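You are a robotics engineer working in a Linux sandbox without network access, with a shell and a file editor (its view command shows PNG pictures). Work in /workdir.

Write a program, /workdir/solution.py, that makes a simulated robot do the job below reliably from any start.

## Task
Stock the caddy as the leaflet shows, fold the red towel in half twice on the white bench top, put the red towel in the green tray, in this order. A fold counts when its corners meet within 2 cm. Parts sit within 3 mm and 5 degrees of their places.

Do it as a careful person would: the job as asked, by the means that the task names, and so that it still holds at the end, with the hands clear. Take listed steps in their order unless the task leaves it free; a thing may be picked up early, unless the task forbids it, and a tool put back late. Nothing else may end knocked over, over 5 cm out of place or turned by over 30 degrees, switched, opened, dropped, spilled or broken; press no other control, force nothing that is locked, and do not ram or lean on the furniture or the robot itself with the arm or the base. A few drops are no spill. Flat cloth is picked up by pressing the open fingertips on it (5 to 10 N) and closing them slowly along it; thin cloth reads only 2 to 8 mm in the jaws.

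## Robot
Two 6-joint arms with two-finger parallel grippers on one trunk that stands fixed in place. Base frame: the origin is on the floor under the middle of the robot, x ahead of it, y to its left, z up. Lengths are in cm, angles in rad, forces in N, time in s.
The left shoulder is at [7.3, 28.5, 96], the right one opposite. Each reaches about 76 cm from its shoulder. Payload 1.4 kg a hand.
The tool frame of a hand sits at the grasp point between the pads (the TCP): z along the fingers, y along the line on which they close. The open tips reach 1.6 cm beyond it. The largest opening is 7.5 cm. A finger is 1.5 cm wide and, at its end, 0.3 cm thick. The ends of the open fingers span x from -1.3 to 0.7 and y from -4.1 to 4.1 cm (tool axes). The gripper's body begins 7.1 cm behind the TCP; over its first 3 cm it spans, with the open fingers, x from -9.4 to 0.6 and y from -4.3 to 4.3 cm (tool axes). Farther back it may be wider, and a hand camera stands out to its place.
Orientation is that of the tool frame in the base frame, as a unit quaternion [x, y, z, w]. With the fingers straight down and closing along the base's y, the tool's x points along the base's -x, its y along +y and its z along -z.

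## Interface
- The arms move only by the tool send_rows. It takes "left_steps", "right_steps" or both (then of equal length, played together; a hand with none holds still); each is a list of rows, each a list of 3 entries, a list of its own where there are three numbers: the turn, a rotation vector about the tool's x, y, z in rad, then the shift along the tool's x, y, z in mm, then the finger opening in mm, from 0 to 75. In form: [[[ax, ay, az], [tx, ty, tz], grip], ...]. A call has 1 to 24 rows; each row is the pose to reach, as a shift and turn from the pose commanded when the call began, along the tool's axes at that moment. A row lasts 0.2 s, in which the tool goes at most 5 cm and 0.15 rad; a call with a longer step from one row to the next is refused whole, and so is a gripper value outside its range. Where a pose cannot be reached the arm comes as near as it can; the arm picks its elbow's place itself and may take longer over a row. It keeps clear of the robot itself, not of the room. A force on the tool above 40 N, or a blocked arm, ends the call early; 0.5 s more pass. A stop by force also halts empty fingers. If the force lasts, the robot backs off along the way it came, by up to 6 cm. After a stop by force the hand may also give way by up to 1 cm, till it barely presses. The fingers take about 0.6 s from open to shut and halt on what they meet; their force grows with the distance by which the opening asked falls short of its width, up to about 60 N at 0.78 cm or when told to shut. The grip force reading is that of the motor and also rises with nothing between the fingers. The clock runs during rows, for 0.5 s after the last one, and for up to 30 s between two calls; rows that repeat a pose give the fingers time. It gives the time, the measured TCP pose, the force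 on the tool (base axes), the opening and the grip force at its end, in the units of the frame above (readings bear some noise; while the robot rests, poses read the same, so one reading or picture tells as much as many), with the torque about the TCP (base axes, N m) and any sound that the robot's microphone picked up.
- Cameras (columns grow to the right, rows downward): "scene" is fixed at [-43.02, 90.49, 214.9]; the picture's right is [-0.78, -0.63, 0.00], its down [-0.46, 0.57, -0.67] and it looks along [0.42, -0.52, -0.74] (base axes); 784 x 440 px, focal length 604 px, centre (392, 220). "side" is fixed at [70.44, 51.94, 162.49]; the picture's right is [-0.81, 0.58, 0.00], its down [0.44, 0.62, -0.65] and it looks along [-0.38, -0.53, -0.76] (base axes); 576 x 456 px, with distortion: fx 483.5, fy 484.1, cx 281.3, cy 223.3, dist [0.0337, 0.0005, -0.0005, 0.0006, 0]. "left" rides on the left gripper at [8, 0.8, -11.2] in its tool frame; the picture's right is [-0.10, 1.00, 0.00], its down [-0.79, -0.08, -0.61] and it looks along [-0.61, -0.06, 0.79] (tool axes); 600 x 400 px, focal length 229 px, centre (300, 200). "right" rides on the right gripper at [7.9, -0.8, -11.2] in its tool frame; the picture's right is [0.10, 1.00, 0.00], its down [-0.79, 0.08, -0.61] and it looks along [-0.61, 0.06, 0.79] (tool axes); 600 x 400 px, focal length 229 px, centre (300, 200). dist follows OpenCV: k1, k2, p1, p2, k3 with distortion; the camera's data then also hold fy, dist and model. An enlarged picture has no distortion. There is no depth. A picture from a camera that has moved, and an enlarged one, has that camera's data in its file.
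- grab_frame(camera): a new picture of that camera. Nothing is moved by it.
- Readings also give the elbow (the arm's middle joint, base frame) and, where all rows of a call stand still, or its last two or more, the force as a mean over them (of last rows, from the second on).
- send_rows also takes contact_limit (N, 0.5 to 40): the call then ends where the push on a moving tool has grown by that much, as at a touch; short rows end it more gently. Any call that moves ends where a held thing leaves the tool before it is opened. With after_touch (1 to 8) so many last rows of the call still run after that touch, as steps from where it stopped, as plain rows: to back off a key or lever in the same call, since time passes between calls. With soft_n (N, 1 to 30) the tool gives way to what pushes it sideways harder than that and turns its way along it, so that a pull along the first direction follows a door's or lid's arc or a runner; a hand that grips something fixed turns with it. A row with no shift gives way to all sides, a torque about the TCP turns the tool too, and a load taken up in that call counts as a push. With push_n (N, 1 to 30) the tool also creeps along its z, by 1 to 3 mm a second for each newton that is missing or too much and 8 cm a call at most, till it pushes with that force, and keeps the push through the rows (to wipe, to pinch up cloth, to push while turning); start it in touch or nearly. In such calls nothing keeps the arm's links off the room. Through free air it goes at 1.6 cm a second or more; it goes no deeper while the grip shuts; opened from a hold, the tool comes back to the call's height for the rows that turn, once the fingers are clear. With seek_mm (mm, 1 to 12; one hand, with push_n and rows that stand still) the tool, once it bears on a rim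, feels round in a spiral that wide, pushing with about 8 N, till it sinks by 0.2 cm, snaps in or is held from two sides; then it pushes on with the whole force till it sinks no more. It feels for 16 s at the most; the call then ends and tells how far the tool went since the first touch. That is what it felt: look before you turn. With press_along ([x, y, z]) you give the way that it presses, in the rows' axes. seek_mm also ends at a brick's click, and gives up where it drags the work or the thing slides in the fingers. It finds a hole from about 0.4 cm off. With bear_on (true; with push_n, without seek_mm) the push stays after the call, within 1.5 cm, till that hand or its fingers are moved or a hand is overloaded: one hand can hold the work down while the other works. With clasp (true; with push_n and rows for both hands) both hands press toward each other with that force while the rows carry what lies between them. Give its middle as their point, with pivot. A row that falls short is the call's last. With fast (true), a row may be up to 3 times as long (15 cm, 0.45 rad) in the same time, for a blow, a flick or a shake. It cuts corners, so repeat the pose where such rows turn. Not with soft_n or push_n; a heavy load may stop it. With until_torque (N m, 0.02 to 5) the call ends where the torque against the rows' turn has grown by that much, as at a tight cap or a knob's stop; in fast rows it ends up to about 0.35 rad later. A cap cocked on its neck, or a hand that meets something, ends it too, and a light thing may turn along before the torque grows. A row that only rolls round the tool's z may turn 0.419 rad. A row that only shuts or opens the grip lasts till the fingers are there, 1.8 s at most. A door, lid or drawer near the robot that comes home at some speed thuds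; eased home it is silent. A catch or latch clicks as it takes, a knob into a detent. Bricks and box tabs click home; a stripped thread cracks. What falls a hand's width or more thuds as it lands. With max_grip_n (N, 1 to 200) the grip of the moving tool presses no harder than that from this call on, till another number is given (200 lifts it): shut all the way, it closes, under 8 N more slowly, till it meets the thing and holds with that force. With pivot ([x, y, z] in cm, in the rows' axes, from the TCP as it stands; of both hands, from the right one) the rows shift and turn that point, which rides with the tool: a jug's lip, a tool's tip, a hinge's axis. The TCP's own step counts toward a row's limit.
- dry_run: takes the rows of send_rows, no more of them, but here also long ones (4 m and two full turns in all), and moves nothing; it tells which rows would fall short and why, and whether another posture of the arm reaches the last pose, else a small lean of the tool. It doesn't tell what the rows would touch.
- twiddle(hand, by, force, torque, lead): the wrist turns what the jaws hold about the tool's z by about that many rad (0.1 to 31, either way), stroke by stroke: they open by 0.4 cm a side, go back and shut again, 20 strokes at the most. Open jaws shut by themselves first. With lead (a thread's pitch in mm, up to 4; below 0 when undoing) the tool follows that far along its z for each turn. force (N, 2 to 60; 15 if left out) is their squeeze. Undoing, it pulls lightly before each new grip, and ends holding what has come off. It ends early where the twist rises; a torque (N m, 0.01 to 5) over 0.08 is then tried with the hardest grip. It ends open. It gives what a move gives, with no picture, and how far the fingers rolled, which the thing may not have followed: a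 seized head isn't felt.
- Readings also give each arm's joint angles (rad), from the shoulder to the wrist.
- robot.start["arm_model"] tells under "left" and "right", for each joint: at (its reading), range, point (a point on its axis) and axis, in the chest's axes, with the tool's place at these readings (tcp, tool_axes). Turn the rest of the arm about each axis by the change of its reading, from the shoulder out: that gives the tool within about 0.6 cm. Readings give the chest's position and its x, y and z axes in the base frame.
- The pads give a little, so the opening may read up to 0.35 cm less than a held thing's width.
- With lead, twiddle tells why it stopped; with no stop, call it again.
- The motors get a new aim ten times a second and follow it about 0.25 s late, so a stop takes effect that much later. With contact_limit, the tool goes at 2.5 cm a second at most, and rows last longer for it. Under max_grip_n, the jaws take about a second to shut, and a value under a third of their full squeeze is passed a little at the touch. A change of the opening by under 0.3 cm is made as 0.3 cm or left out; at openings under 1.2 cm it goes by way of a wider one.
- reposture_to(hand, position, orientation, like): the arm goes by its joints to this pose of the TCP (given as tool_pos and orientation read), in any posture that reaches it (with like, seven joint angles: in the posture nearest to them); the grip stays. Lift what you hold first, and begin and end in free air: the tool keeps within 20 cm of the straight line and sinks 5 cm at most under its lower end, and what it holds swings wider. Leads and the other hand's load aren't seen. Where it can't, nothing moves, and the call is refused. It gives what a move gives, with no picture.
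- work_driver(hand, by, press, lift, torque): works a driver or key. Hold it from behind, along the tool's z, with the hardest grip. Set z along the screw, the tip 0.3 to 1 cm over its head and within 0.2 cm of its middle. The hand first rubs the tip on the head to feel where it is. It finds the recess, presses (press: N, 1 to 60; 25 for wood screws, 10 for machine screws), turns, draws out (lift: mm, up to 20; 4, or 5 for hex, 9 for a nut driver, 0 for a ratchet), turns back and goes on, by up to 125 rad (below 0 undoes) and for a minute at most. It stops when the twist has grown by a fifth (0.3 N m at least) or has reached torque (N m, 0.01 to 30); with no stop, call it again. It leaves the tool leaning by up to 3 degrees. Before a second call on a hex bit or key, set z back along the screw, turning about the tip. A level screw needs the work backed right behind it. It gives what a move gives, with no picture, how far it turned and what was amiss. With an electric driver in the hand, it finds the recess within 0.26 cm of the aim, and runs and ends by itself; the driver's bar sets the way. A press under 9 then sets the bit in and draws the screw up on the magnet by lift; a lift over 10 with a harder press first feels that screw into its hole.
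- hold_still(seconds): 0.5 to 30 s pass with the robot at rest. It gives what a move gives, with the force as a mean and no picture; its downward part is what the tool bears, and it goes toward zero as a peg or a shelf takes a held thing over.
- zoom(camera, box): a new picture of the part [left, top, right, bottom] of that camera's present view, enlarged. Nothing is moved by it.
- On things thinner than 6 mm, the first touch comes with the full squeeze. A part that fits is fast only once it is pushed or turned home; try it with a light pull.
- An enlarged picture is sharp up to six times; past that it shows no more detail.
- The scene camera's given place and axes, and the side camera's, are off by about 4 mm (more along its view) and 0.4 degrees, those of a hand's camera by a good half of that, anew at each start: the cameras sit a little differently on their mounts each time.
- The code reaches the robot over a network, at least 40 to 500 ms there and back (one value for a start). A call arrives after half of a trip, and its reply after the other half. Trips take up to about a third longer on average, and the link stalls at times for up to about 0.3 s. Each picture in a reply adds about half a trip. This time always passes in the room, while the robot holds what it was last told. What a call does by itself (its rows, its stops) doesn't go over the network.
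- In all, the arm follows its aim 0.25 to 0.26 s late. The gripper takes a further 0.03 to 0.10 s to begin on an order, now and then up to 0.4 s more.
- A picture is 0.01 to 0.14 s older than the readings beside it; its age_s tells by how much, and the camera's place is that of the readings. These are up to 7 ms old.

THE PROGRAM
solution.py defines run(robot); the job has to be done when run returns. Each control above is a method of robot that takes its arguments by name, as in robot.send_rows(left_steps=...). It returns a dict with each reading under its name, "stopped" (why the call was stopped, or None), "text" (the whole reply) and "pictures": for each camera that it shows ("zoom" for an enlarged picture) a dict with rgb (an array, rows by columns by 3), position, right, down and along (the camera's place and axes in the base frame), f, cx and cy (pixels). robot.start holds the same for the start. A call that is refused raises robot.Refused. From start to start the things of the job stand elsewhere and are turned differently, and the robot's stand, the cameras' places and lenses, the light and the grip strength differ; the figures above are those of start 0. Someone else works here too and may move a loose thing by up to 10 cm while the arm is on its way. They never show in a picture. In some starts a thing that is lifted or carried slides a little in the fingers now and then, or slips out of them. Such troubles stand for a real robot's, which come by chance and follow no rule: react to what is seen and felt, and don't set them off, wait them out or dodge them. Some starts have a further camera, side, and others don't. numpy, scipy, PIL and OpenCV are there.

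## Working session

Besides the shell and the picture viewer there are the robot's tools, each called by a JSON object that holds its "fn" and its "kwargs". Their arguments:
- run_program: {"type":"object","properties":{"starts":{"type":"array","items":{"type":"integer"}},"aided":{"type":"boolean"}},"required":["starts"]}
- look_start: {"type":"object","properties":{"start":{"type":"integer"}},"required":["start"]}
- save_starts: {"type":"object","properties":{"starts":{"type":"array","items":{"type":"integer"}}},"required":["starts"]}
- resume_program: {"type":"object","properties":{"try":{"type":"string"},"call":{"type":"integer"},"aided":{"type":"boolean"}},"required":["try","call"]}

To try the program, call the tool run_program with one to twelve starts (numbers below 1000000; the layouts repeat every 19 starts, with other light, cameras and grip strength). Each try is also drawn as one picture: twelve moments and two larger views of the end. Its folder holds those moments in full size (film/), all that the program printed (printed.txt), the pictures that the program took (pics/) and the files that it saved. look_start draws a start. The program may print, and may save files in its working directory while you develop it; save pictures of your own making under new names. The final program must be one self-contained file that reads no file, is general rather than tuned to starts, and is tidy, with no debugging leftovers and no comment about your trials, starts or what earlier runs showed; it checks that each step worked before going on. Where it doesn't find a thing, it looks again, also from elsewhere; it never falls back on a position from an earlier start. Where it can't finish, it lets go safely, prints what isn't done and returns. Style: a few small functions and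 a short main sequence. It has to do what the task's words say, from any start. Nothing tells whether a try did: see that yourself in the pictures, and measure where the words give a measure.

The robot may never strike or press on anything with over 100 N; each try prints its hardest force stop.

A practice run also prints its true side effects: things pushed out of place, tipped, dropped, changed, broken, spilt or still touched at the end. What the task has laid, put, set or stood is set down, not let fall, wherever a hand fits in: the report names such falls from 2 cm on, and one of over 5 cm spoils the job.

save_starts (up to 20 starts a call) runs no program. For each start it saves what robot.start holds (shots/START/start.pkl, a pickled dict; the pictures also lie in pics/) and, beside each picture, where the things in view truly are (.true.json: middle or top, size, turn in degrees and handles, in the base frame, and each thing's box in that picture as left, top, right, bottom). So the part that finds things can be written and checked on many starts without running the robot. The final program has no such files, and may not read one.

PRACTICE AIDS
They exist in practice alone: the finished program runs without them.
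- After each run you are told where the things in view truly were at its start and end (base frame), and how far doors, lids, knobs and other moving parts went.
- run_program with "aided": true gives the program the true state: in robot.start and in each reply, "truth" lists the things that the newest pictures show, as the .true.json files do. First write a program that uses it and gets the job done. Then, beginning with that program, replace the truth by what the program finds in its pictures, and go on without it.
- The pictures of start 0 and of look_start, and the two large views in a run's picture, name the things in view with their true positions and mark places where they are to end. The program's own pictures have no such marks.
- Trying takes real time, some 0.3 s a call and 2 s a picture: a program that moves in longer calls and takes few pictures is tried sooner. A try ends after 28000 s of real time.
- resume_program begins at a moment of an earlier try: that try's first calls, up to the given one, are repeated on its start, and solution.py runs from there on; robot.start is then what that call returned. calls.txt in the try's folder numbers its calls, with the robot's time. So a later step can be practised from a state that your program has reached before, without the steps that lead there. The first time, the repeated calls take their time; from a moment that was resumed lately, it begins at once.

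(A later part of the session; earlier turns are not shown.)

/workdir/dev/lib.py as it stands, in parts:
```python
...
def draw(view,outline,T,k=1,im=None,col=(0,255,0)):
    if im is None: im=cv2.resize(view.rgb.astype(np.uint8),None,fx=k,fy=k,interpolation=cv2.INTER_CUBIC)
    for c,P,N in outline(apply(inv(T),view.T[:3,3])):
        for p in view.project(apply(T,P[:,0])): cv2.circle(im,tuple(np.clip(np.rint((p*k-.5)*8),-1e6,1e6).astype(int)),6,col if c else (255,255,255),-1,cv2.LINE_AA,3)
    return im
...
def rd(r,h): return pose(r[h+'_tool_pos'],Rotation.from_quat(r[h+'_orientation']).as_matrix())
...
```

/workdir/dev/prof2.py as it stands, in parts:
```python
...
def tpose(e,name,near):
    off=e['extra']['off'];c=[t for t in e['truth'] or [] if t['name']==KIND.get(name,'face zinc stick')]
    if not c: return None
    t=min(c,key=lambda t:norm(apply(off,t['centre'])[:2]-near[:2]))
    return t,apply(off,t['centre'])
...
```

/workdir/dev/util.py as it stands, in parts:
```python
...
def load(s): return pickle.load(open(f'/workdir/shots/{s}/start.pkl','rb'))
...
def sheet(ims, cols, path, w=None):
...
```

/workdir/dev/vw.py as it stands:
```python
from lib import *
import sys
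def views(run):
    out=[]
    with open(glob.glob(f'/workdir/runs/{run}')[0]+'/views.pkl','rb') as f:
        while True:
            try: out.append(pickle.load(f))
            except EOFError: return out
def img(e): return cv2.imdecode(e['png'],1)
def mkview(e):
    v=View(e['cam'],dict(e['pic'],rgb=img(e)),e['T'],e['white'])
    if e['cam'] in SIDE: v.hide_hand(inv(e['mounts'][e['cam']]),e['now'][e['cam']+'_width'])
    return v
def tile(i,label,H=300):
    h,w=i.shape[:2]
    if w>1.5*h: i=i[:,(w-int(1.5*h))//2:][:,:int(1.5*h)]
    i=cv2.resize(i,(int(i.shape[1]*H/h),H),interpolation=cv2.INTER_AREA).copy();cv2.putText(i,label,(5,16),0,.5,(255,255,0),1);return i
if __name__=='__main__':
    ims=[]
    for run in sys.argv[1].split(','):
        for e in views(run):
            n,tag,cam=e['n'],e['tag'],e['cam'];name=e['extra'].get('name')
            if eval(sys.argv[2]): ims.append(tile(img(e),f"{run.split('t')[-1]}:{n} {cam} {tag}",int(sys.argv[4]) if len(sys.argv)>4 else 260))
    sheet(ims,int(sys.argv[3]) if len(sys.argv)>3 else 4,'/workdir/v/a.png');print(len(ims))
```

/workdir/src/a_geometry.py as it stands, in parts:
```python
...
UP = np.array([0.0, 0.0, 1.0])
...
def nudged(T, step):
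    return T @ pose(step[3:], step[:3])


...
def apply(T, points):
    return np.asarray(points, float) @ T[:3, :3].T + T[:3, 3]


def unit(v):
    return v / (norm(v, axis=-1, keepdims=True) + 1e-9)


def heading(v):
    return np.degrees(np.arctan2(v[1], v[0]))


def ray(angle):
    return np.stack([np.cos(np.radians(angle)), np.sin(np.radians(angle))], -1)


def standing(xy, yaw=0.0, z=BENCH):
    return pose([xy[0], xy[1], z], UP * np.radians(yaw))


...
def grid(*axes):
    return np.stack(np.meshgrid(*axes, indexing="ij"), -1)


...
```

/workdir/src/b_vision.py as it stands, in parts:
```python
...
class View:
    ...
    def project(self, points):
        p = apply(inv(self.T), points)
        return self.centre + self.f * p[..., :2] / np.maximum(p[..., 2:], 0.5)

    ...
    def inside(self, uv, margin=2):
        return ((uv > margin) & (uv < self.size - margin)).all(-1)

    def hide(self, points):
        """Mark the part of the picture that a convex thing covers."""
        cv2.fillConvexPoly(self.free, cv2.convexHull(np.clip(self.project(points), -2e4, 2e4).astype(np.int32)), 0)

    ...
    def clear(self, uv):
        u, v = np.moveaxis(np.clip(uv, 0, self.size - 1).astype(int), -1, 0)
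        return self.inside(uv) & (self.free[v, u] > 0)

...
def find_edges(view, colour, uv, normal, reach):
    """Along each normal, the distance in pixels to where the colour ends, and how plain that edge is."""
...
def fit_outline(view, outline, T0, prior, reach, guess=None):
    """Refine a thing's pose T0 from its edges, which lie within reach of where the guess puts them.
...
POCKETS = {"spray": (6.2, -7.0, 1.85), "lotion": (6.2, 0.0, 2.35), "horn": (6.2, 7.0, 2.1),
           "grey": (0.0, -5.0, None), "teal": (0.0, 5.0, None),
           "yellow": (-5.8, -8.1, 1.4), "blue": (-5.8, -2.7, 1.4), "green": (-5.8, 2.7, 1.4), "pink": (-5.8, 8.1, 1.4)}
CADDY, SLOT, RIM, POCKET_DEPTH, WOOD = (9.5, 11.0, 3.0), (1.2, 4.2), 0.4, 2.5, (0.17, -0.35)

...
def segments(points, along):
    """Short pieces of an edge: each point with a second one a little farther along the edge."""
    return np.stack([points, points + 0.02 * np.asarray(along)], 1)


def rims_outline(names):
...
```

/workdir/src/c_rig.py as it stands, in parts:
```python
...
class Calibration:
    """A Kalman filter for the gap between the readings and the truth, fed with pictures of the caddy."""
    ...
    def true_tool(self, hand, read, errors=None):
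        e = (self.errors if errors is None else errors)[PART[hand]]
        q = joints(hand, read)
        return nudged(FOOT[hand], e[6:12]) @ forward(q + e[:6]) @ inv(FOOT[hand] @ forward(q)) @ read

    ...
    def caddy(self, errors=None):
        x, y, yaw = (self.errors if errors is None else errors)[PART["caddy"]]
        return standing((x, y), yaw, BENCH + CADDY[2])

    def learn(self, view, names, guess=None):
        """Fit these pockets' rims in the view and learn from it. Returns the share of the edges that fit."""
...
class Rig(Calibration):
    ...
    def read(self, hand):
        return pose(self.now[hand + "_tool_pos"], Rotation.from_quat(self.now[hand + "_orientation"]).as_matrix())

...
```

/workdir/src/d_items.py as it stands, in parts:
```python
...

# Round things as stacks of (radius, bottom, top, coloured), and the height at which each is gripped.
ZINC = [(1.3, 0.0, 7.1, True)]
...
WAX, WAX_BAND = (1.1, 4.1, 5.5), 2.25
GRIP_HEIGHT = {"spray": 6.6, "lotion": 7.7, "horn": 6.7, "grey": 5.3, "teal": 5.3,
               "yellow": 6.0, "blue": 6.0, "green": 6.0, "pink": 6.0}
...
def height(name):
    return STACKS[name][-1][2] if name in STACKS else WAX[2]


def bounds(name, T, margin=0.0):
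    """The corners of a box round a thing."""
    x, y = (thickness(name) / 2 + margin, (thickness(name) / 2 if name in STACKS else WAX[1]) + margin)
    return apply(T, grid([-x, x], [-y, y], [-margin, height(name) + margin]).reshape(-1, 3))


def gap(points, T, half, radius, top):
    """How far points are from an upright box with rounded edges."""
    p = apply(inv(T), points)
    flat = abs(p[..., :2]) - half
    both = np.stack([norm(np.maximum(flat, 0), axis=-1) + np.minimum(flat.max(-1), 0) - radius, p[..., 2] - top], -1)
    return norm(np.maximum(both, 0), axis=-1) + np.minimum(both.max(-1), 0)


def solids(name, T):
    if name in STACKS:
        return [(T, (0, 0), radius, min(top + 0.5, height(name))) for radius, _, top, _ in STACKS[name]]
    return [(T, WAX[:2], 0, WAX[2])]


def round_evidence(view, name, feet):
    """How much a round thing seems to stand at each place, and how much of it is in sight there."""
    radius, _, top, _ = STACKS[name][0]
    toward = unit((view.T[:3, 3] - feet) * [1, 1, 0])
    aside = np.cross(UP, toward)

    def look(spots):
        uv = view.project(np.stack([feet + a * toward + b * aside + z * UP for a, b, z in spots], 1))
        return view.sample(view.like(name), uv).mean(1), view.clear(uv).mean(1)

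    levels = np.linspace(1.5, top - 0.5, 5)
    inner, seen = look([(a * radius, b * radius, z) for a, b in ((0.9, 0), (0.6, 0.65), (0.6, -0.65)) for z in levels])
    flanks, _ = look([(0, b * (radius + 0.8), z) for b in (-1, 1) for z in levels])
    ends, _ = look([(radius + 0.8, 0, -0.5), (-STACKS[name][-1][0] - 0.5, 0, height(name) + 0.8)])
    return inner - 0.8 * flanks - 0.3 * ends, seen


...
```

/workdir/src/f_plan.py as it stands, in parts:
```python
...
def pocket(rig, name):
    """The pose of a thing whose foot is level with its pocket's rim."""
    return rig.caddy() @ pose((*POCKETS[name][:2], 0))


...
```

View /workdir/v/a.png

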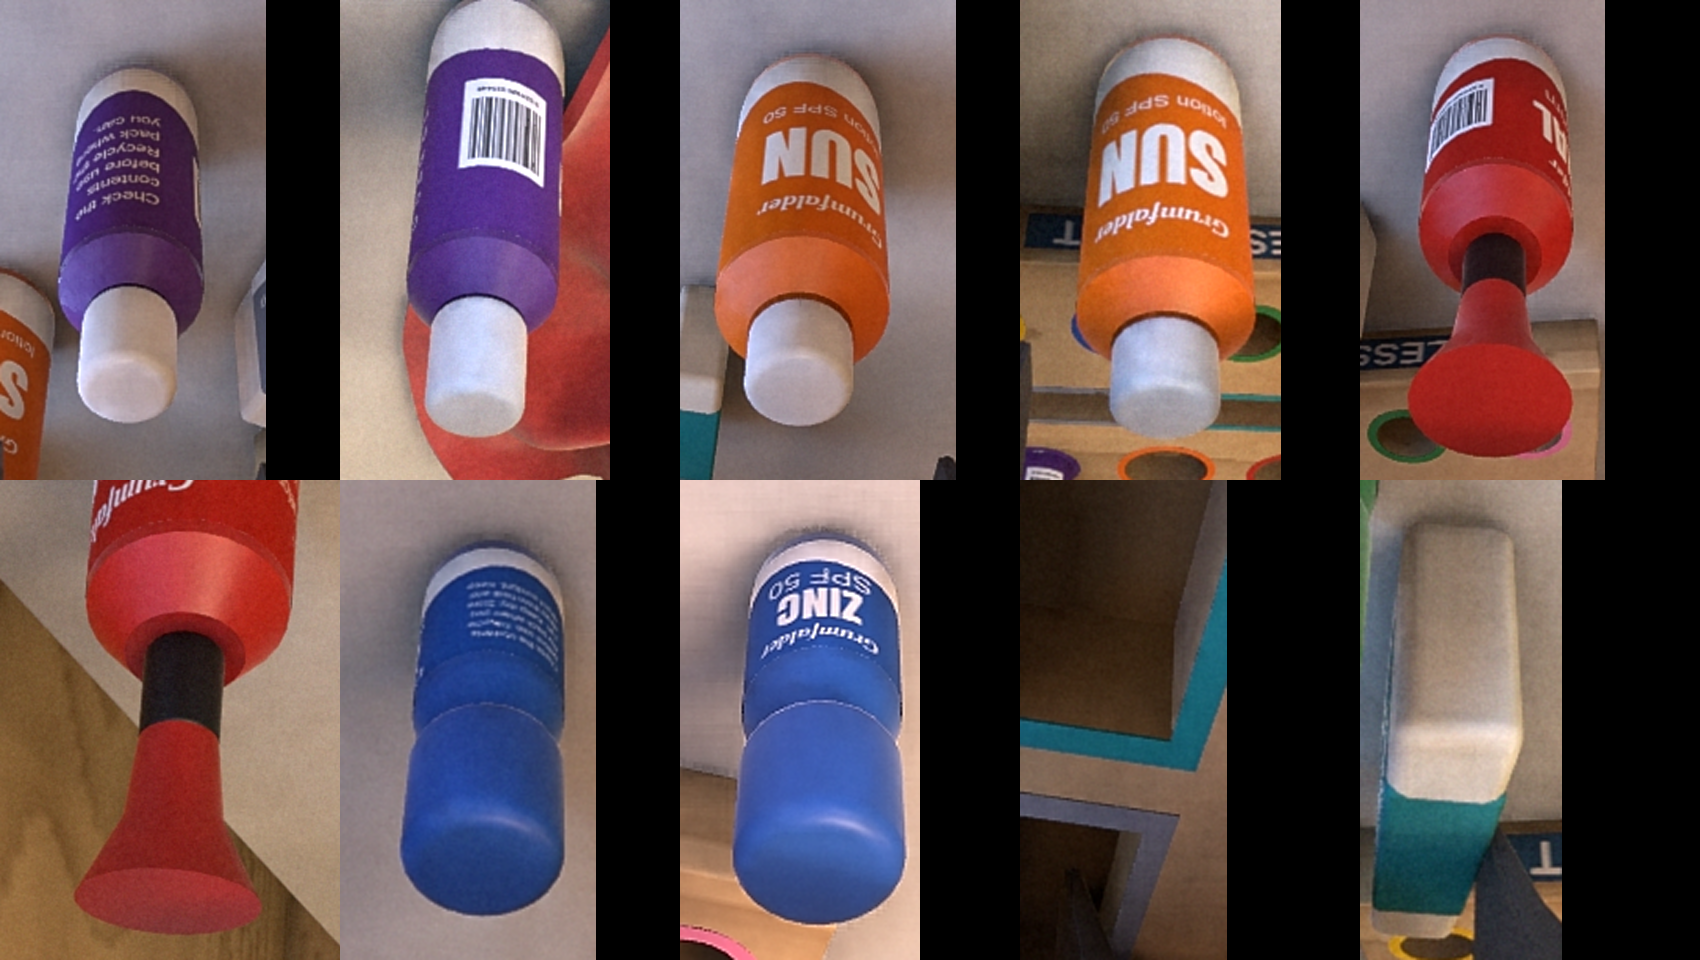

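```bash
cd /workdir && python3 - <<'E'
s=open('src/d_items.py').read()
a=s.index('# Round things as stacks');b=s.index('GRIP_HEIGHT =')
s=s[:a]+'''# Round things as their label and their cap, each (radius, bottom, top), the rounding of the cap's top edge,
# and whether the cap has the label's colour. A wax block as half thickness, half length and height.
ZINC = ((1.3, 0.9, 3.5), (1.3, 4.7, 7.1), 0.3, True)
STACKS = {"spray": ((1.75, 1.5, 7.4), (1.05, 8.7, 10.9), 0.3, False),
          "lotion": ((2.25, 1.6, 8.3), (1.25, 9.8, 12.0), 0.3, False),
          "horn": ((2.0, 1.3, 6.3), (1.6, 12.4, 12.5), 0.02, True),
          "yellow": ZINC, "blue": ZINC, "green": ZINC, "pink": ZINC}
WAX, WAX_BAND, WAX_ROUND = (1.1, 4.1, 5.5), 2.25, 0.3
'''+s[b:]
s=s.replace("STACKS[name][-1][2]","STACKS[name][1][2]").replace("STACKS[name][-1][0]","STACKS[name][1][0]")
s=s.replace('''        return [(T, (0, 0), radius, min(top + 0.5, height(name))) for radius, _, top, _ in STACKS[name]]''','''        return [(T, (0, 0), radius, min(top + 0.9, height(name))) for radius, _, top in STACKS[name][:2]]''')
s=s.replace("radius, _, top, _ = STACKS[name][0]","radius, _, top = STACKS[name][0]")
s=s.replace('''def round_evidence(''','''def round_outline(name, eye):
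    """The edges of a round thing that are seen from a place in its frame."""
    label, cap, rounding, coloured = STACKS[name]
    parts = []
    for (radius, bottom, top), colour in ((label, name), ((*cap[:2], cap[2] - rounding), name if coloured else None)):
        flank = np.degrees(np.arccos(min(radius / norm(eye[:2]), 1)))
        levels = np.linspace(bottom, top, int(3 * (top - bottom)) + 2)
        N = np.repeat(np.c_[ray(heading(eye) + np.array([-flank, flank])), [0, 0]], len(levels), 0)
        parts.append((colour, segments(radius * N + np.tile(levels, 2)[:, None] * UP, UP), N))
        if colour == name and bottom > label[1]:
            continue
        N = np.c_[ray(heading(eye) + np.linspace(-0.85, 0.85, 20) * flank), np.zeros(20)]
        parts.append((colour, segments(radius * N + bottom * UP, np.cross(N, UP)), np.tile(-UP, (20, 1))))
    N = np.c_[ray(heading(eye) + np.linspace(110, 250, 20)), np.zeros(20)]
    parts.append((colour, *rounded_edge((cap[0] - rounding) * N + top * UP, np.cross(N, UP), N + UP, rounding, eye)))
    return parts


def rounded_edge(core, along, outward, rounding, eye):
    """The outline of an edge that is rounded about a line of points, and its normals."""
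    N = unit(np.cross(along, core - eye))
    N *= np.sign((N * outward).sum(-1, keepdims=True))
    return segments(core + rounding * N, along), N


def wax_outline(name, eye):
    """The same for a wax block: its outline, and the borders of its band on the faces in sight."""
    axes, centre = np.eye(3), UP * WAX[2] / 2
    half = np.array(WAX) - centre
    faces = [(k, s) for k in range(3) for s in (-1, 1)]
    seen = [(k, s) for k, s in faces if s * (eye - centre)[k] > half[k] - WAX_ROUND]
    parts = []
    for k, s in seen:
        for j, t in [(j, t) for j, t in faces if j != k and (j, t) not in seen]:
            i, outward = 3 - j - k, s * axes[k] + t * axes[j]
            run = np.linspace(-1, 1, int(5 * half[i]) + 2) * (half[i] - WAX_ROUND)
            core = centre + (half - WAX_ROUND) * outward + run[:, None] * axes[i]
            P, N = rounded_edge(core, axes[i], outward, WAX_ROUND, eye)
            banded = abs(core[:, 1]) < WAX_BAND
            parts += [(colour, P[which], N[which]) for colour, which in ((name, banded), (None, ~banded)) if which.any()]
        for t in (-1, 1) if k != 1 and s * (eye - centre)[k] > half[k] + 2 else ():
            run = np.linspace(-1, 1, 10)[:, None] * (half[2 - k] - WAX_ROUND) * axes[2 - k]
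            border = centre + s * half * axes[k] + t * WAX_BAND * axes[1] + run
            parts.append((name, segments(border, axes[2 - k]), np.tile(t * axes[1], (10, 1))))
    return parts


def item_outline(name):
    return lambda eye: (round_outline if name in STACKS else wax_outline)(name, eye)


def round_evidence(''')
open('src/d_items.py','w').write(s)
E
sed -i 's/POCKET_DEPTH, WOOD = (9.5, 11.0, 3.0), (1.2, 4.2), 0.4, 2.5/POCKET_DEPTH, WOOD = (9.5, 11.0, 3.0), (1.2, 4.2), 0.4, 2.2/' src/b_vision.py
cd dev && cat > prof3.py <<'E'
from prof2 import *
import lib
def samples(tags=('low','high','grip')):
    out=[]
    for s in (0,9,12,3,7):
        for e in views(f'005_start{s}'):
            if e['tag'] in tags:
                name=e['extra']['name'];T=e['extra']['things'][name];r=tpose(e,name,T[:3,3])
                if not r: continue
                t,c=r
                if t['tilt']>0 or norm(c[:2]-T[:2,3])>1: continue
                T=standing(c,t['yaw']+90);v=mkview(e)
                if v.inside(v.project(bounds(name,T))).mean()>.6: out.append((s,e,name,T))
    return out
if __name__=='__main__':
    S=samples();pickle.dump(S,open('/tmp/S.pkl','wb'));ims=[];cnt={}
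    prior=np.diag(np.square([.01,.01,.02,.25,.25,.2]))
    for s,e,name,T in S:
        v=mkview(e);x,cov,share=fit_outline(v,item_outline(name),T,prior,.6)
        print(s,e['tag'],name,np.degrees(x[:3]),T[:3,:3]@x[3:],round(share,2))
        k=name if name not in('yellow','blue','green','pink') else 'z';cnt[k]=cnt.get(k,0)+(e['tag']!='high')
        if e['tag']!='high' and cnt[k]<=2:
            uv=v.project(bounds(name,T,.3));a=np.maximum(uv.min(0).astype(int),0);b=uv.max(0).astype(int)
            i=draw(v,item_outline(name),nudged(T,x),3)[3*a[1]:3*b[1],3*a[0]:3*b[0]];f=480/i.shape[0];ims.append(cv2.resize(i,None,fx=f,fy=f,interpolation=cv2.INTER_AREA)[:,:300])
    sheet(ims,6,'../v/a.png')
E
python3 prof3.py | head -50
```

```text
0 high spray [-0.42  0.34  0.  ] [-0.02 -0.3   0.07] 0.86
0 low spray [-0.2   0.41 -0.  ] [-0.02 -0.32 -0.03] 0.65
0 grip spray [-0.03  0.06  0.  ] [-0.02 -0.09 -0.08] 0.56
0 high lotion [0.21 0.13 0.  ] [-0.06 -0.24  0.11] 0.7
0 low lotion [-0.17  0.14  0.  ] [-0.14 -0.18  0.11] 0.71
0 grip lotion [ 0.09 -0.24  0.  ] [ 0.02 -0.2   0.31] 0.71
0 high horn [-0.19  0.01  0.  ] [ 0.17 -0.04  0.09] 0.69
0 low horn [-0.02  0.1   0.  ] [ 0.22 -0.    0.04] 0.49
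0 grip horn [-0.08 -0.05  0.  ] [ 0.21 -0.08  0.06] 0.43
0 high grey [ 0.2  -0.1  -0.03] [-0.05 -0.22  0.03] 0.69
0 low grey [0.17 0.01 0.52] [ 0.04 -0.26  0.02] 0.57
0 grip grey [ 0.17 -0.2  -0.32] [-0.23 -0.17 -0.13] 0.69
0 high teal [ 0.    0.12 -0.63] [0.22 0.12 0.04] 0.19
0 grip teal [-0.    0.1  -0.14] [-0.08 -0.05  0.03] 0.09
0 high yellow [ 0.33 -0.09  0.  ] [-0.09  0.08 -0.05] 0.72
0 low yellow [ 0.   -0.02  0.  ] [ 0.13  0.22 -0.11] 0.65
0 grip yellow [ 0.11 -0.08  0.  ] [-0.01  0.11  0.04] 0.64
0 high blue [-0.61  0.06 -0.  ] [ 0.24  0.18 -0.21] 1.0
0 low blue [-0.45 -0.07 -0.  ] [ 0.29  0.16 -0.24] 0.81
0 grip blue [-0.19 -0.06 -0.  ] [ 0.39  0.17 -0.21] 0.8
0 high green [-0.06  0.13 -0.  ] [ 0.13 -0.25  0.06] 0.67
0 low green [-0.02  0.12 -0.  ] [ 0.12 -0.11  0.08] 0.61
0 grip green [ 0.07 -0.01 -0.  ] [ 0.17 -0.14  0.34] 0.5
0 high pink [-0.    0.37  0.  ] [ 0.38 -0.38 -0.06] 0.89
0 low pink [ 0.07  0.02 -0.  ] [ 0.45 -0.19  0.02] 0.73
0 grip pink [0.64 0.27 0.  ] [ 0.49 -0.42 -0.02] 0.76
9 high spray [-0.09  0.04  0.  ] [0.05 0.09 0.3 ] 0.99
9 low spray [-0.11  0.38  0.  ] [-0.02  0.03  0.25] 0.83
9 high lotion [-0.13  0.12 -0.  ] [0.1  0.12 0.08] 0.36
9 low lotion [-0.02  0.11 -0.  ] [-0.04  0.1   0.38] 0.71
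9 grip lotion [-0.16  0.12 -0.  ] [0.25 0.2  0.14] 0.34
9 grip horn [-0.07  0.07  0.  ] [-0.04 -0.19  0.  ] 0.23
9 high grey [0.   0.12 0.14] [-0.16 -0.22 -0.16] 0.53
9 low grey [ 0.24 -0.4   0.22] [-0.33 -0.02  0.15] 0.64
9 high teal [0.02 0.07 0.69] [ 0.02 -0.03 -0.02] 0.78
9 low teal [0.07 0.03 0.08] [ 0.17 -0.14 -0.07] 0.67
9 grip teal [ 0.46 -0.14  0.42] [-0.15 -0.08  0.03] 0.8
9 high yellow [-0.55  0.49  0.  ] [ 0.35 -0.24 -0.27] 1.0
9 high blue [-0.12 -0.05 -0.  ] [0.17 0.4  0.09] 0.53
9 high green [-0.11  0.15  0.  ] [-0.01 -0.09 -0.04] 0.67
9 low green [0.04 0.06 0.  ] [ 0.07 -0.06 -0.17] 0.64
9 grip green [-0.   -0.08  0.  ] [ 0.12 -0.13  0.17] 0.39
12 high spray [ 0.21 -0.07 -0.  ] [0.02 0.15 0.17] 0.86
12 low spray [ 0.2  -0.19  0.  ] [-0.08  0.19  0.2 ] 0.69
12 grip spray [ 0.06 -0.15  0.  ] [-0.08  0.11 -0.08] 0.59
12 high lotion [ 0.18  0.3  -0.  ] [0.21 0.35 0.1 ] 0.58
12 low lotion [ 0.46  0.07 -0.  ] [0.11 0.35 0.13] 0.58
12 low horn [-0.31 -0.25  0.  ] [0.17 0.17 0.11] 0.58
12 grip horn [-0.07  0.06  0.  ] [0.29 0.3  0.26] 0.41
12 high grey [-0.25  0.06  1.17] [-0.08 -0.1   0.03] 0.7
```

View /workdir/v/a.png

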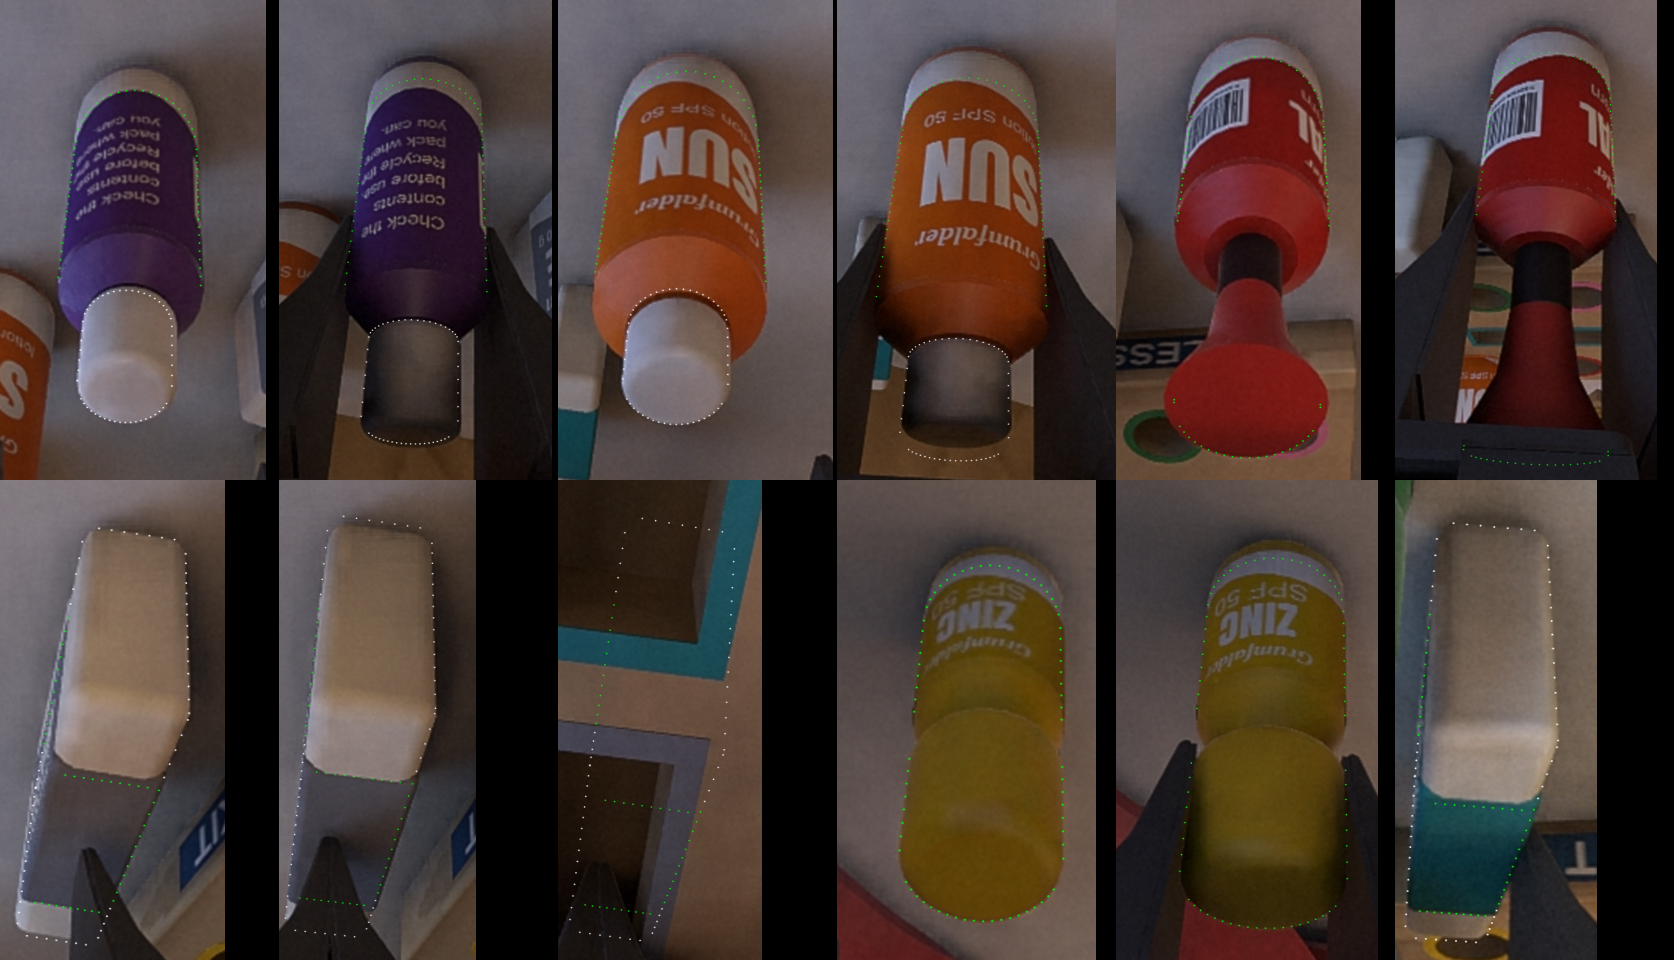

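```bash
cd /workdir && python3 - <<'E'
s=open('src/d_items.py').read()
a=s.index('# Round things as their');b=s.index('GRIP_HEIGHT =')
s=s[:a]+'''# Round things as cylinders from the label up, each (radius, bottom, top, coloured, rounding of the top edge).
# A wax block as half its thickness, half its length and its height.
ZINC = [(1.3, 1.4, 3.5, True, 0), (1.3, 4.7, 7.1, True, 0.3)]
STACKS = {"spray": [(1.75, 1.8, 7.4, True, 0), (1.05, 8.7, 10.9, False, 0.3)],
          "lotion": [(2.25, 2.1, 8.3, True, 0), (1.25, 9.8, 12.0, False, 0.3)],
          "horn": [(2.0, 1.45, 6.3, True, 0), (0.7, 7.7, 9.1, False, 0), (1.6, 12.4, 12.5, True, 0.02)],
          "yellow": ZINC, "blue": ZINC, "green": ZINC, "pink": ZINC}
WAX, WAX_BAND, WAX_ROUND = (1.1, 4.1, 5.5), 2.3, 0.3
'''+s[b:]
s=s.replace("STACKS[name][1][2]","STACKS[name][-1][2]").replace("STACKS[name][1][0]","STACKS[name][-1][0]")
s=s.replace("for radius, _, top in STACKS[name][:2]]","for radius, _, top, *_ in STACKS[name]]")
s=s.replace("radius, _, top = STACKS[name][0]","radius, _, top, *_ = STACKS[name][0]")
a=s.index("    label, cap, rounding, coloured");b=s.index("def rounded_edge")
s=s[:a]+'''    parts = []
    for radius, bottom, top, coloured, rounding in STACKS[name]:
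        colour, flank = name if coloured else None, np.degrees(np.arccos(min(radius / norm(eye[:2]), 1)))
        levels = np.linspace(bottom, top - rounding, 8 if parts else 16)
        N = np.repeat(np.c_[ray(heading(eye) + np.array([-flank, flank])), [0, 0]], len(levels), 0)
        sides = colour, segments(radius * N + np.tile(levels, 2)[:, None] * UP, UP), N
        N = np.c_[ray(heading(eye) + np.linspace(-0.85, 0.85, 20) * flank), np.zeros(20)]
        hem = None if parts else name, segments(radius * N + bottom * UP, np.cross(N, UP)), np.tile(-UP, (20, 1))
        parts += [hem] if top - bottom < 1 else [sides] if parts and coloured else [sides, hem]
    N = np.c_[ray(heading(eye) + np.linspace(110, 250, 20)), np.zeros(20)]
    core = (radius - rounding) * N + (top - rounding) * UP
    return parts + [(colour, *rounded_edge(core, np.cross(N, UP), N + UP, rounding, eye))]


'''+s[b:]
open('src/d_items.py','w').write(s)
E
cd dev && cat > prof4.py <<'E'
from prof2 import *
import lib
from scipy.optimize import least_squares
S=pickle.load(open('/tmp/S.pkl','rb'))
sig=np.array([.007,.007,.02,.2,.2,.15]);prior=np.diag(sig**2)
def setp(names,keys,p):
    if names[0] in STACKS:
        st=[list(c) for c in STACKS[names[0]]]
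        for (i,j),v in zip(keys,p): st[i][j]=float(v)
        for n in names: STACKS[n]=[tuple(c) for c in st]
    else: lib.WAX_BAND,lib.WAX_ROUND=p[:2];lib.WAX=(p[2],p[3],p[4])
for names,keys in ((['spray'],[(0,0),(0,1),(1,0),(1,1),(1,2),(1,4)]),(['lotion'],[(0,0),(0,1),(1,0),(1,1),(1,2),(1,4)]),(['horn'],[(0,0),(0,1),(1,0),(1,1),(2,0),(2,1),(2,2)]),(['yellow','blue','green','pink'],[(0,0),(0,1),(1,0),(1,2),(1,4)]),(['grey','teal'],None)):
    p=np.array([STACKS[names[0]][i][j] for i,j in keys] if keys else [2.3,.3,1.1,4.1,5.5]);p0=p.copy()
    ps=np.array([.01 if k==(0,0) else .03 if k[1]==2 else .5 for k in keys] if keys else [.3,.2,.02,.03,.03])
    V=[(mkview(e),name,T) for s,e,name,T in S if name in names and (e['tag']!='high')][:14]
    for it,reach in enumerate((.35,.25,.15,.1,.06)):
        A=np.diag(1/ps**2);b=(p0-p)/ps**2;sh=[]
        for v,name,T in V:
            setp(names,keys,p);x,cov,share=fit_outline(v,item_outline(name),T,prior,.6);sh.append(share)
            if share<.3: continue
            F=nudged(T,x);eye=apply(inv(F),v.T[:3,3]);parts=item_outline(name)(eye);w=reach*v.f/norm(eye);fo=[];no=[];we=[]
            for c,P,N in parts:
                uv=v.project(apply(F,P[:,0]));n=unit(v.project(apply(F,P[:,1]))-uv)[:,::-1]*[1,-1];n*=np.sign(((v.project(apply(F,P[:,0]+.02*N))-uv)*n).sum(1,keepdims=True))
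                off,pl=find_edges(v,c,uv,n,w);fo.append(uv+n*off[:,None]);no.append(n);we.append(pl*v.inside(uv,6)*v.clear(uv+3*n)*v.clear(uv-3*n)/(1+(off/(.6*w))**2)**2)
            fo,no,we=map(np.concatenate,(fo,no,we))
            def res(z):
                setp(names,keys,z[6:]);P=np.concatenate([P[:,0] for c,P,N in item_outline(name)(eye)])
                return ((v.project(apply(nudged(T,z[:6]),P))-fo)*no).sum(1)
            z=np.r_[x,p];r=res(z)
            try: J=np.stack([(res(z+d)-r)/1e-4 for d in 1e-4*np.eye(len(z))],1)
            except ValueError: continue
            we=we/4;H=J.T@(J*we[:,None]);g=-J.T@(we*r);H[:6,:6]+=inv(prior);g[:6]-=inv(prior)@x
            K=H[6:,:6]@inv(H[:6,:6]);A+=H[6:,6:]-K@H[:6,6:];b+=g[6:]-K@g[:6]
        p=p+np.linalg.solve(A,b);setp(names,keys,p)
    print(names,keys,p.round(3).tolist(),np.sqrt(np.diag(inv(A))).round(3).tolist(),np.round(sh,2))
E
python3 prof4.py
```

```text
['spray'] [(0, 0), (0, 1), (1, 0), (1, 1), (1, 2), (1, 4)] [1.752, 1.949, 1.085, 8.741, 10.905, 0.235] [0.008, 0.085, 0.009, 0.055, 0.029, 0.098] [0.88 0.73 0.83 0.82 0.71 0.89 0.72 0.84 0.76]
['lotion'] [(0, 0), (0, 1), (1, 0), (1, 1), (1, 2), (1, 4)] [2.249, 2.44, 1.281, 10.219, 12.004, 0.23] [0.008, 0.094, 0.011, 0.057, 0.029, 0.105] [0.85 0.7  0.87 0.25 0.77 0.84 0.69 0.85 0.81]
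['horn'] [(0, 0), (0, 1), (1, 0), (1, 1), (2, 0), (2, 1), (2, 2)] [1.998, 1.743, 0.762, 7.595, 1.784, 12.511, 12.51] [0.008, 0.086, 0.012, 0.048, 0.024, 0.055, 0.027] [0.73 0.68 0.59 0.8  0.65 0.81 0.77]
['yellow', 'blue', 'green', 'pink'] [(0, 0), (0, 1), (1, 0), (1, 2), (1, 4)] [1.306, 1.348, 1.267, 7.119, 0.21] [0.006, 0.056, 0.009, 0.028, 0.078] [0.91 0.88 1.   0.83 0.89 0.72 0.82 0.73 0.78 0.42 0.8  0.92 0.88 0.8 ]
['grey', 'teal'] None [2.373, 0.424, 1.114, 4.092, 5.506] [0.013, 0.052, 0.007, 0.023, 0.022] [0.6  0.7  0.14 0.78 0.79 0.59 0.61 0.85 0.61 0.7  0.87 0.67 0.89 0.9 ]
```

```bash
cd /workdir && python3 - <<'E'
s=open('src/d_items.py').read()
a=s.index('ZINC = [');b=s.index('GRIP_HEIGHT =')
s=s[:a]+'''ZINC = [(1.3, 1.35, 3.5, True, 0), (1.27, 4.7, 7.1, True, 0.2)]
STACKS = {"spray": [(1.75, 1.95, 7.4, True, 0), (1.085, 8.74, 10.9, False, 0.24)],
          "lotion": [(2.25, 2.44, 8.6, True, 0), (1.28, 10.22, 12.0, False, 0.24)],
          "horn": [(2.0, 1.74, 6.3, True, 0), (0.76, 7.6, 9.1, False, 0), (1.78, 12.48, 12.5, True, 0.02)],
          "yellow": ZINC, "blue": ZINC, "green": ZINC, "pink": ZINC}
WAX, WAX_BAND, WAX_ROUND = (1.11, 4.1, 5.5), 2.37, 0.42
'''+s[b:]
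s=s.replace('''def item_outline(name):
    return lambda eye: (round_outline if name in STACKS else wax_outline)(name, eye)
''','''def item_outline(name, T=np.eye(4)):
    """The outline of a thing that has the pose T in the frame to be fitted."""
    def outline(eye):
        parts = (round_outline if name in STACKS else wax_outline)(name, apply(inv(T), eye))
        return [(colour, apply(T, P), N @ T[:3, :3].T) for colour, P, N in parts]
    return outline


def hull(name, T, margin=0.0, bottom=0.0):
    """Points round a thing, from some height up."""
    if name not in STACKS:
        x, y = np.add(WAX[:2], margin)
        return apply(T, grid([-x, x], [-y, y], [bottom, WAX[2] + margin]).reshape(-1, 3))
    rings = [(STACKS[name][0][0], bottom)] + [(radius, min(top + 0.9, height(name))) for radius, _, top, *_ in STACKS[name]]
    return apply(T, [(*(radius + margin) * d, z) for radius, z in rings for d in ray(np.arange(0, 360, 20))])
''')
a=s.index('def bounds(');b=s.index('def gap(')
s=s[:a]+s[b:]
open('src/d_items.py','w').write(s)
E
cat >> dev/lib.py <<'E'
def bounds(name,T,m=0): return hull(name,T,m,-m)
E
cd dev && cat > t6.py <<'E'
from prof2 import *
ims=[]
for s in (0,9,12,3,7):
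    for e in views(f'005_start{s}'):
        if e['tag'] not in('hover',) or e['now']['right_width']<1: continue
        name=e['extra']['name'];cal=Calibration(e['mounts']);cal.errors=e['errors'].copy();cal.doubt=e['doubt'].copy()
        cad=[t for t in e['truth'] if t['name']=='lesson caddy' and 'centre' in t][0];TC=standing(cad['centre'],cad['yaw']+90,77)
        t,c=tpose(e,name,pocket(cal,name)[:3,3])
        if norm(apply(e['extra']['off']@TC,[0,0,0])-cal.caddy()[:3,3])>.3: continue
        item=e['extra']['item'];H=e['at']['right'];v=mkview(e)
        v.hide(hull(name,H@item,.25))
        for o in list(POCKETS)[:list(POCKETS).index(name)]: v.hide(hull(o,pocket(cal,o),.25))
        sh=cal.learn(v,POCKETS);T=v.T;v=mkview(e);v.T=T
        H=cal.true_tool('right',rd(e['now'],'right'))
        best=max((fit_outline(v,item_outline(name,item),H,np.diag(np.square([.015,.12,.015,.5,.25,.5])),.5,nudged(H,np.array([0,p,0,0,0,0]))) for p in (0,-.15,.15,-.3,.3)),key=lambda r:r[2])
        x,cov,share=best;I=nudged(H,x)@item
        ctr=apply(inv(pocket(cal,name))@I,UP*height(name)/2);tc=apply(inv(TC),t['centre'])-[*POCKETS[name][:2],0]
        print(s,name.ljust(7),'rim',round(sh,2),'item',round(share,2),'err',ctr-tc,'tilt',round(np.degrees(np.arccos(I[2,2])),1),t['tilt'],'x',np.degrees(x[:3]).round(1),x[3:],'yaw',round(heading(unit(H[:3,3]-v.T[:3,3]))))
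        i=draw(v,item_outline(name),I);draw(v,rims_outline(POCKETS),cal.caddy(),im=i);ims.append(tile(i,f'{s} {name}',280))
sheet(ims[:16],4,'../v/a.png')
E
python3 t6.py
```

```text
0 spray   rim 0.99 item 0.73 err [ 0.14  0.04 -0.01] tilt 1.2 1 x [-0.  -1.6  0. ] [ 0.   -0.06 -0.  ] yaw -17
0 lotion  rim 1.0 item 0.78 err [-0.03 -0.   -0.04] tilt 1.7 2 x [ 0.1  0.4 -0.1] [-0.02  0.03  0.04] yaw -7
0 horn    rim 1.0 item 0.54 err [ 0.18 -0.05 -0.19] tilt 4.9 1 x [-0.2 -5.6  0.1] [0.06 0.03 0.19] yaw 53
9 spray   rim 0.99 item 0.65 err [ 0.13 -0.02 -0.13] tilt 0.8 1 x [ 0.6 -1.  -0.4] [-0.16  0.14 -0.04] yaw -7
9 lotion  rim 1.0 item 0.3 err [-0.16  0.09 -0.51] tilt 5.0 10 x [ 0.1  5.5 -0.1] [ 0.22 -0.    0.15] yaw 5
9 horn    rim 0.89 item 0.69 err [ 0.12 -0.02 -0.07] tilt 1.4 2 x [ 0.4 -2.  -0.5] [ 0.1   0.09 -0.15] yaw -36
9 grey    rim 0.86 item 0.37 err [-0.07  0.29  2.83] tilt 8.6 22 x [-0.1 15.3 -0.1] [ 0.01 -0.13 -0.09] yaw -84
9 teal    rim 0.97 item 0.77 err [ 0.05  0.03 -0.05] tilt 4.5 4 x [1.2 2.6 1.9] [-0.12 -0.01 -0.04] yaw -85
12 spray   rim 0.97 item 0.75 err [ 0.09  0.03 -0.11] tilt 1.3 1 x [ 0.   0.5 -0. ] [ 0.12  0.14 -0.02] yaw -7
12 lotion  rim 0.98 item 0.29 err [-0.45  0.09 -0.33] tilt 6.0 20 x [0.  3.7 0.1] [ 0.17 -0.2   0.03] yaw 4
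12 horn    rim 0.82 item 0.62 err [ 0.12 -0.09 -0.16] tilt 0.3 1 x [-0.2 -0.8  0.2] [0.08 0.06 0.18] yaw -46
12 grey    rim 0.64 item 0.72 err [ 0.16 -0.24  0.16] tilt 11.2 8 x [ 0.2  3.5 -0.2] [ 0.21  0.11 -0.07] yaw 92
3 spray   rim 0.99 item 0.78 err [-0.05  0.02  0.1 ] tilt 0.6 1 x [-0.5 -1.3  0.2] [-0.2  -0.13 -0.19] yaw -5
3 lotion  rim 1.0 item 0.4 err [-0.33 -0.02  0.33] tilt 9.7 19 x [-0.1  8.5  0. ] [ 0.09  0.03 -0.65] yaw -5
3 horn    rim 1.0 item 0.63 err [ 0.07 -0.16 -0.3 ] tilt 3.0 2 x [-0.2 -3.5  0.1] [-0.19 -0.1  -0.19] yaw 56
3 grey    rim 0.99 item 0.72 err [ 0.19  0.03 -0.  ] tilt 5.3 5 x [-0.5  5.8  0. ] [-0.19  0.01 -0.43] yaw -89
3 teal    rim 1.0 item 0.83 err [ 0.28 -0.   -0.03] tilt 1.0 1 x [0.6 0.  0.1] [-0.15 -0.03 -0.28] yaw -83
3 yellow  rim 0.98 item 0.82 err [ 0.03  0.11 -0.13] tilt 4.4 3 x [ 0.1 -2.1 -0. ] [-0.13  0.22 -0.12] yaw -18
3 blue    rim 1.0 item 0.88 err [0.11 0.2  0.03] tilt 1.9 0 x [-0.3 -1.5  0.1] [-0.04 -0.11 -0.18] yaw -55
3 green   rim 0.99 item 0.67 err [ 0.1 -0.1  0. ] tilt 1.4 0 x [ 0.3 -1.1 -0.1] [ 0.02  0.04 -0.25] yaw 45
3 pink    rim 0.92 item 0.9 err [ 0.08 -0.21 -0.01] tilt 1.2 0 x [-0.  -0.7  0. ] [-0.   -0.1  -0.16] yaw 45
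7 spray   rim 0.99 item 0.82 err [ 0.04 -0.02 -0.06] tilt 0.8 1 x [-1.  -0.   0.4] [-0.05 -0.07 -0.01] yaw -7
7 lotion  rim 0.99 item 0.74 err [ 0.1   0.01 -0.16] tilt 1.5 1 x [ 0.3  0.2 -0.2] [-0.41 -0.05 -0.09] yaw 3
7 grey    rim 0.82 item 0.48 err [ 0.33 -0.31  0.4 ] tilt 4.0 25 x [-1.3 -3.9  0.5] [-0.16  0.08 -0.79] yaw -88
7 teal    rim 1.0 item 0.45 err [ 0.07 -0.1  -1.05] tilt 5.3 37 x [-0.   2.9 -0.1] [0.2  0.06 0.26] yaw -86
7 yellow  rim 0.47 item 0.44 err [ 0.29 -0.23 -0.22] tilt 4.6 50 x [ 0.2 -2.8 -0.1] [0.2  0.27 0.76] yaw -11
7 green   rim 0.89 item 0.81 err [ 0.11 -0.15 -0.1 ] tilt 0.4 0 x [-0.6 -0.4  0.2] [-0.39 -0.12 -0.14] yaw 44
7 pink    rim 0.82 item 0.88 err [-0.1  -0.32  0.01] tilt 2.5 1 x [ 0.5 -2.4 -0.3] [-0.04 -0.12 -0.38] yaw 53
```

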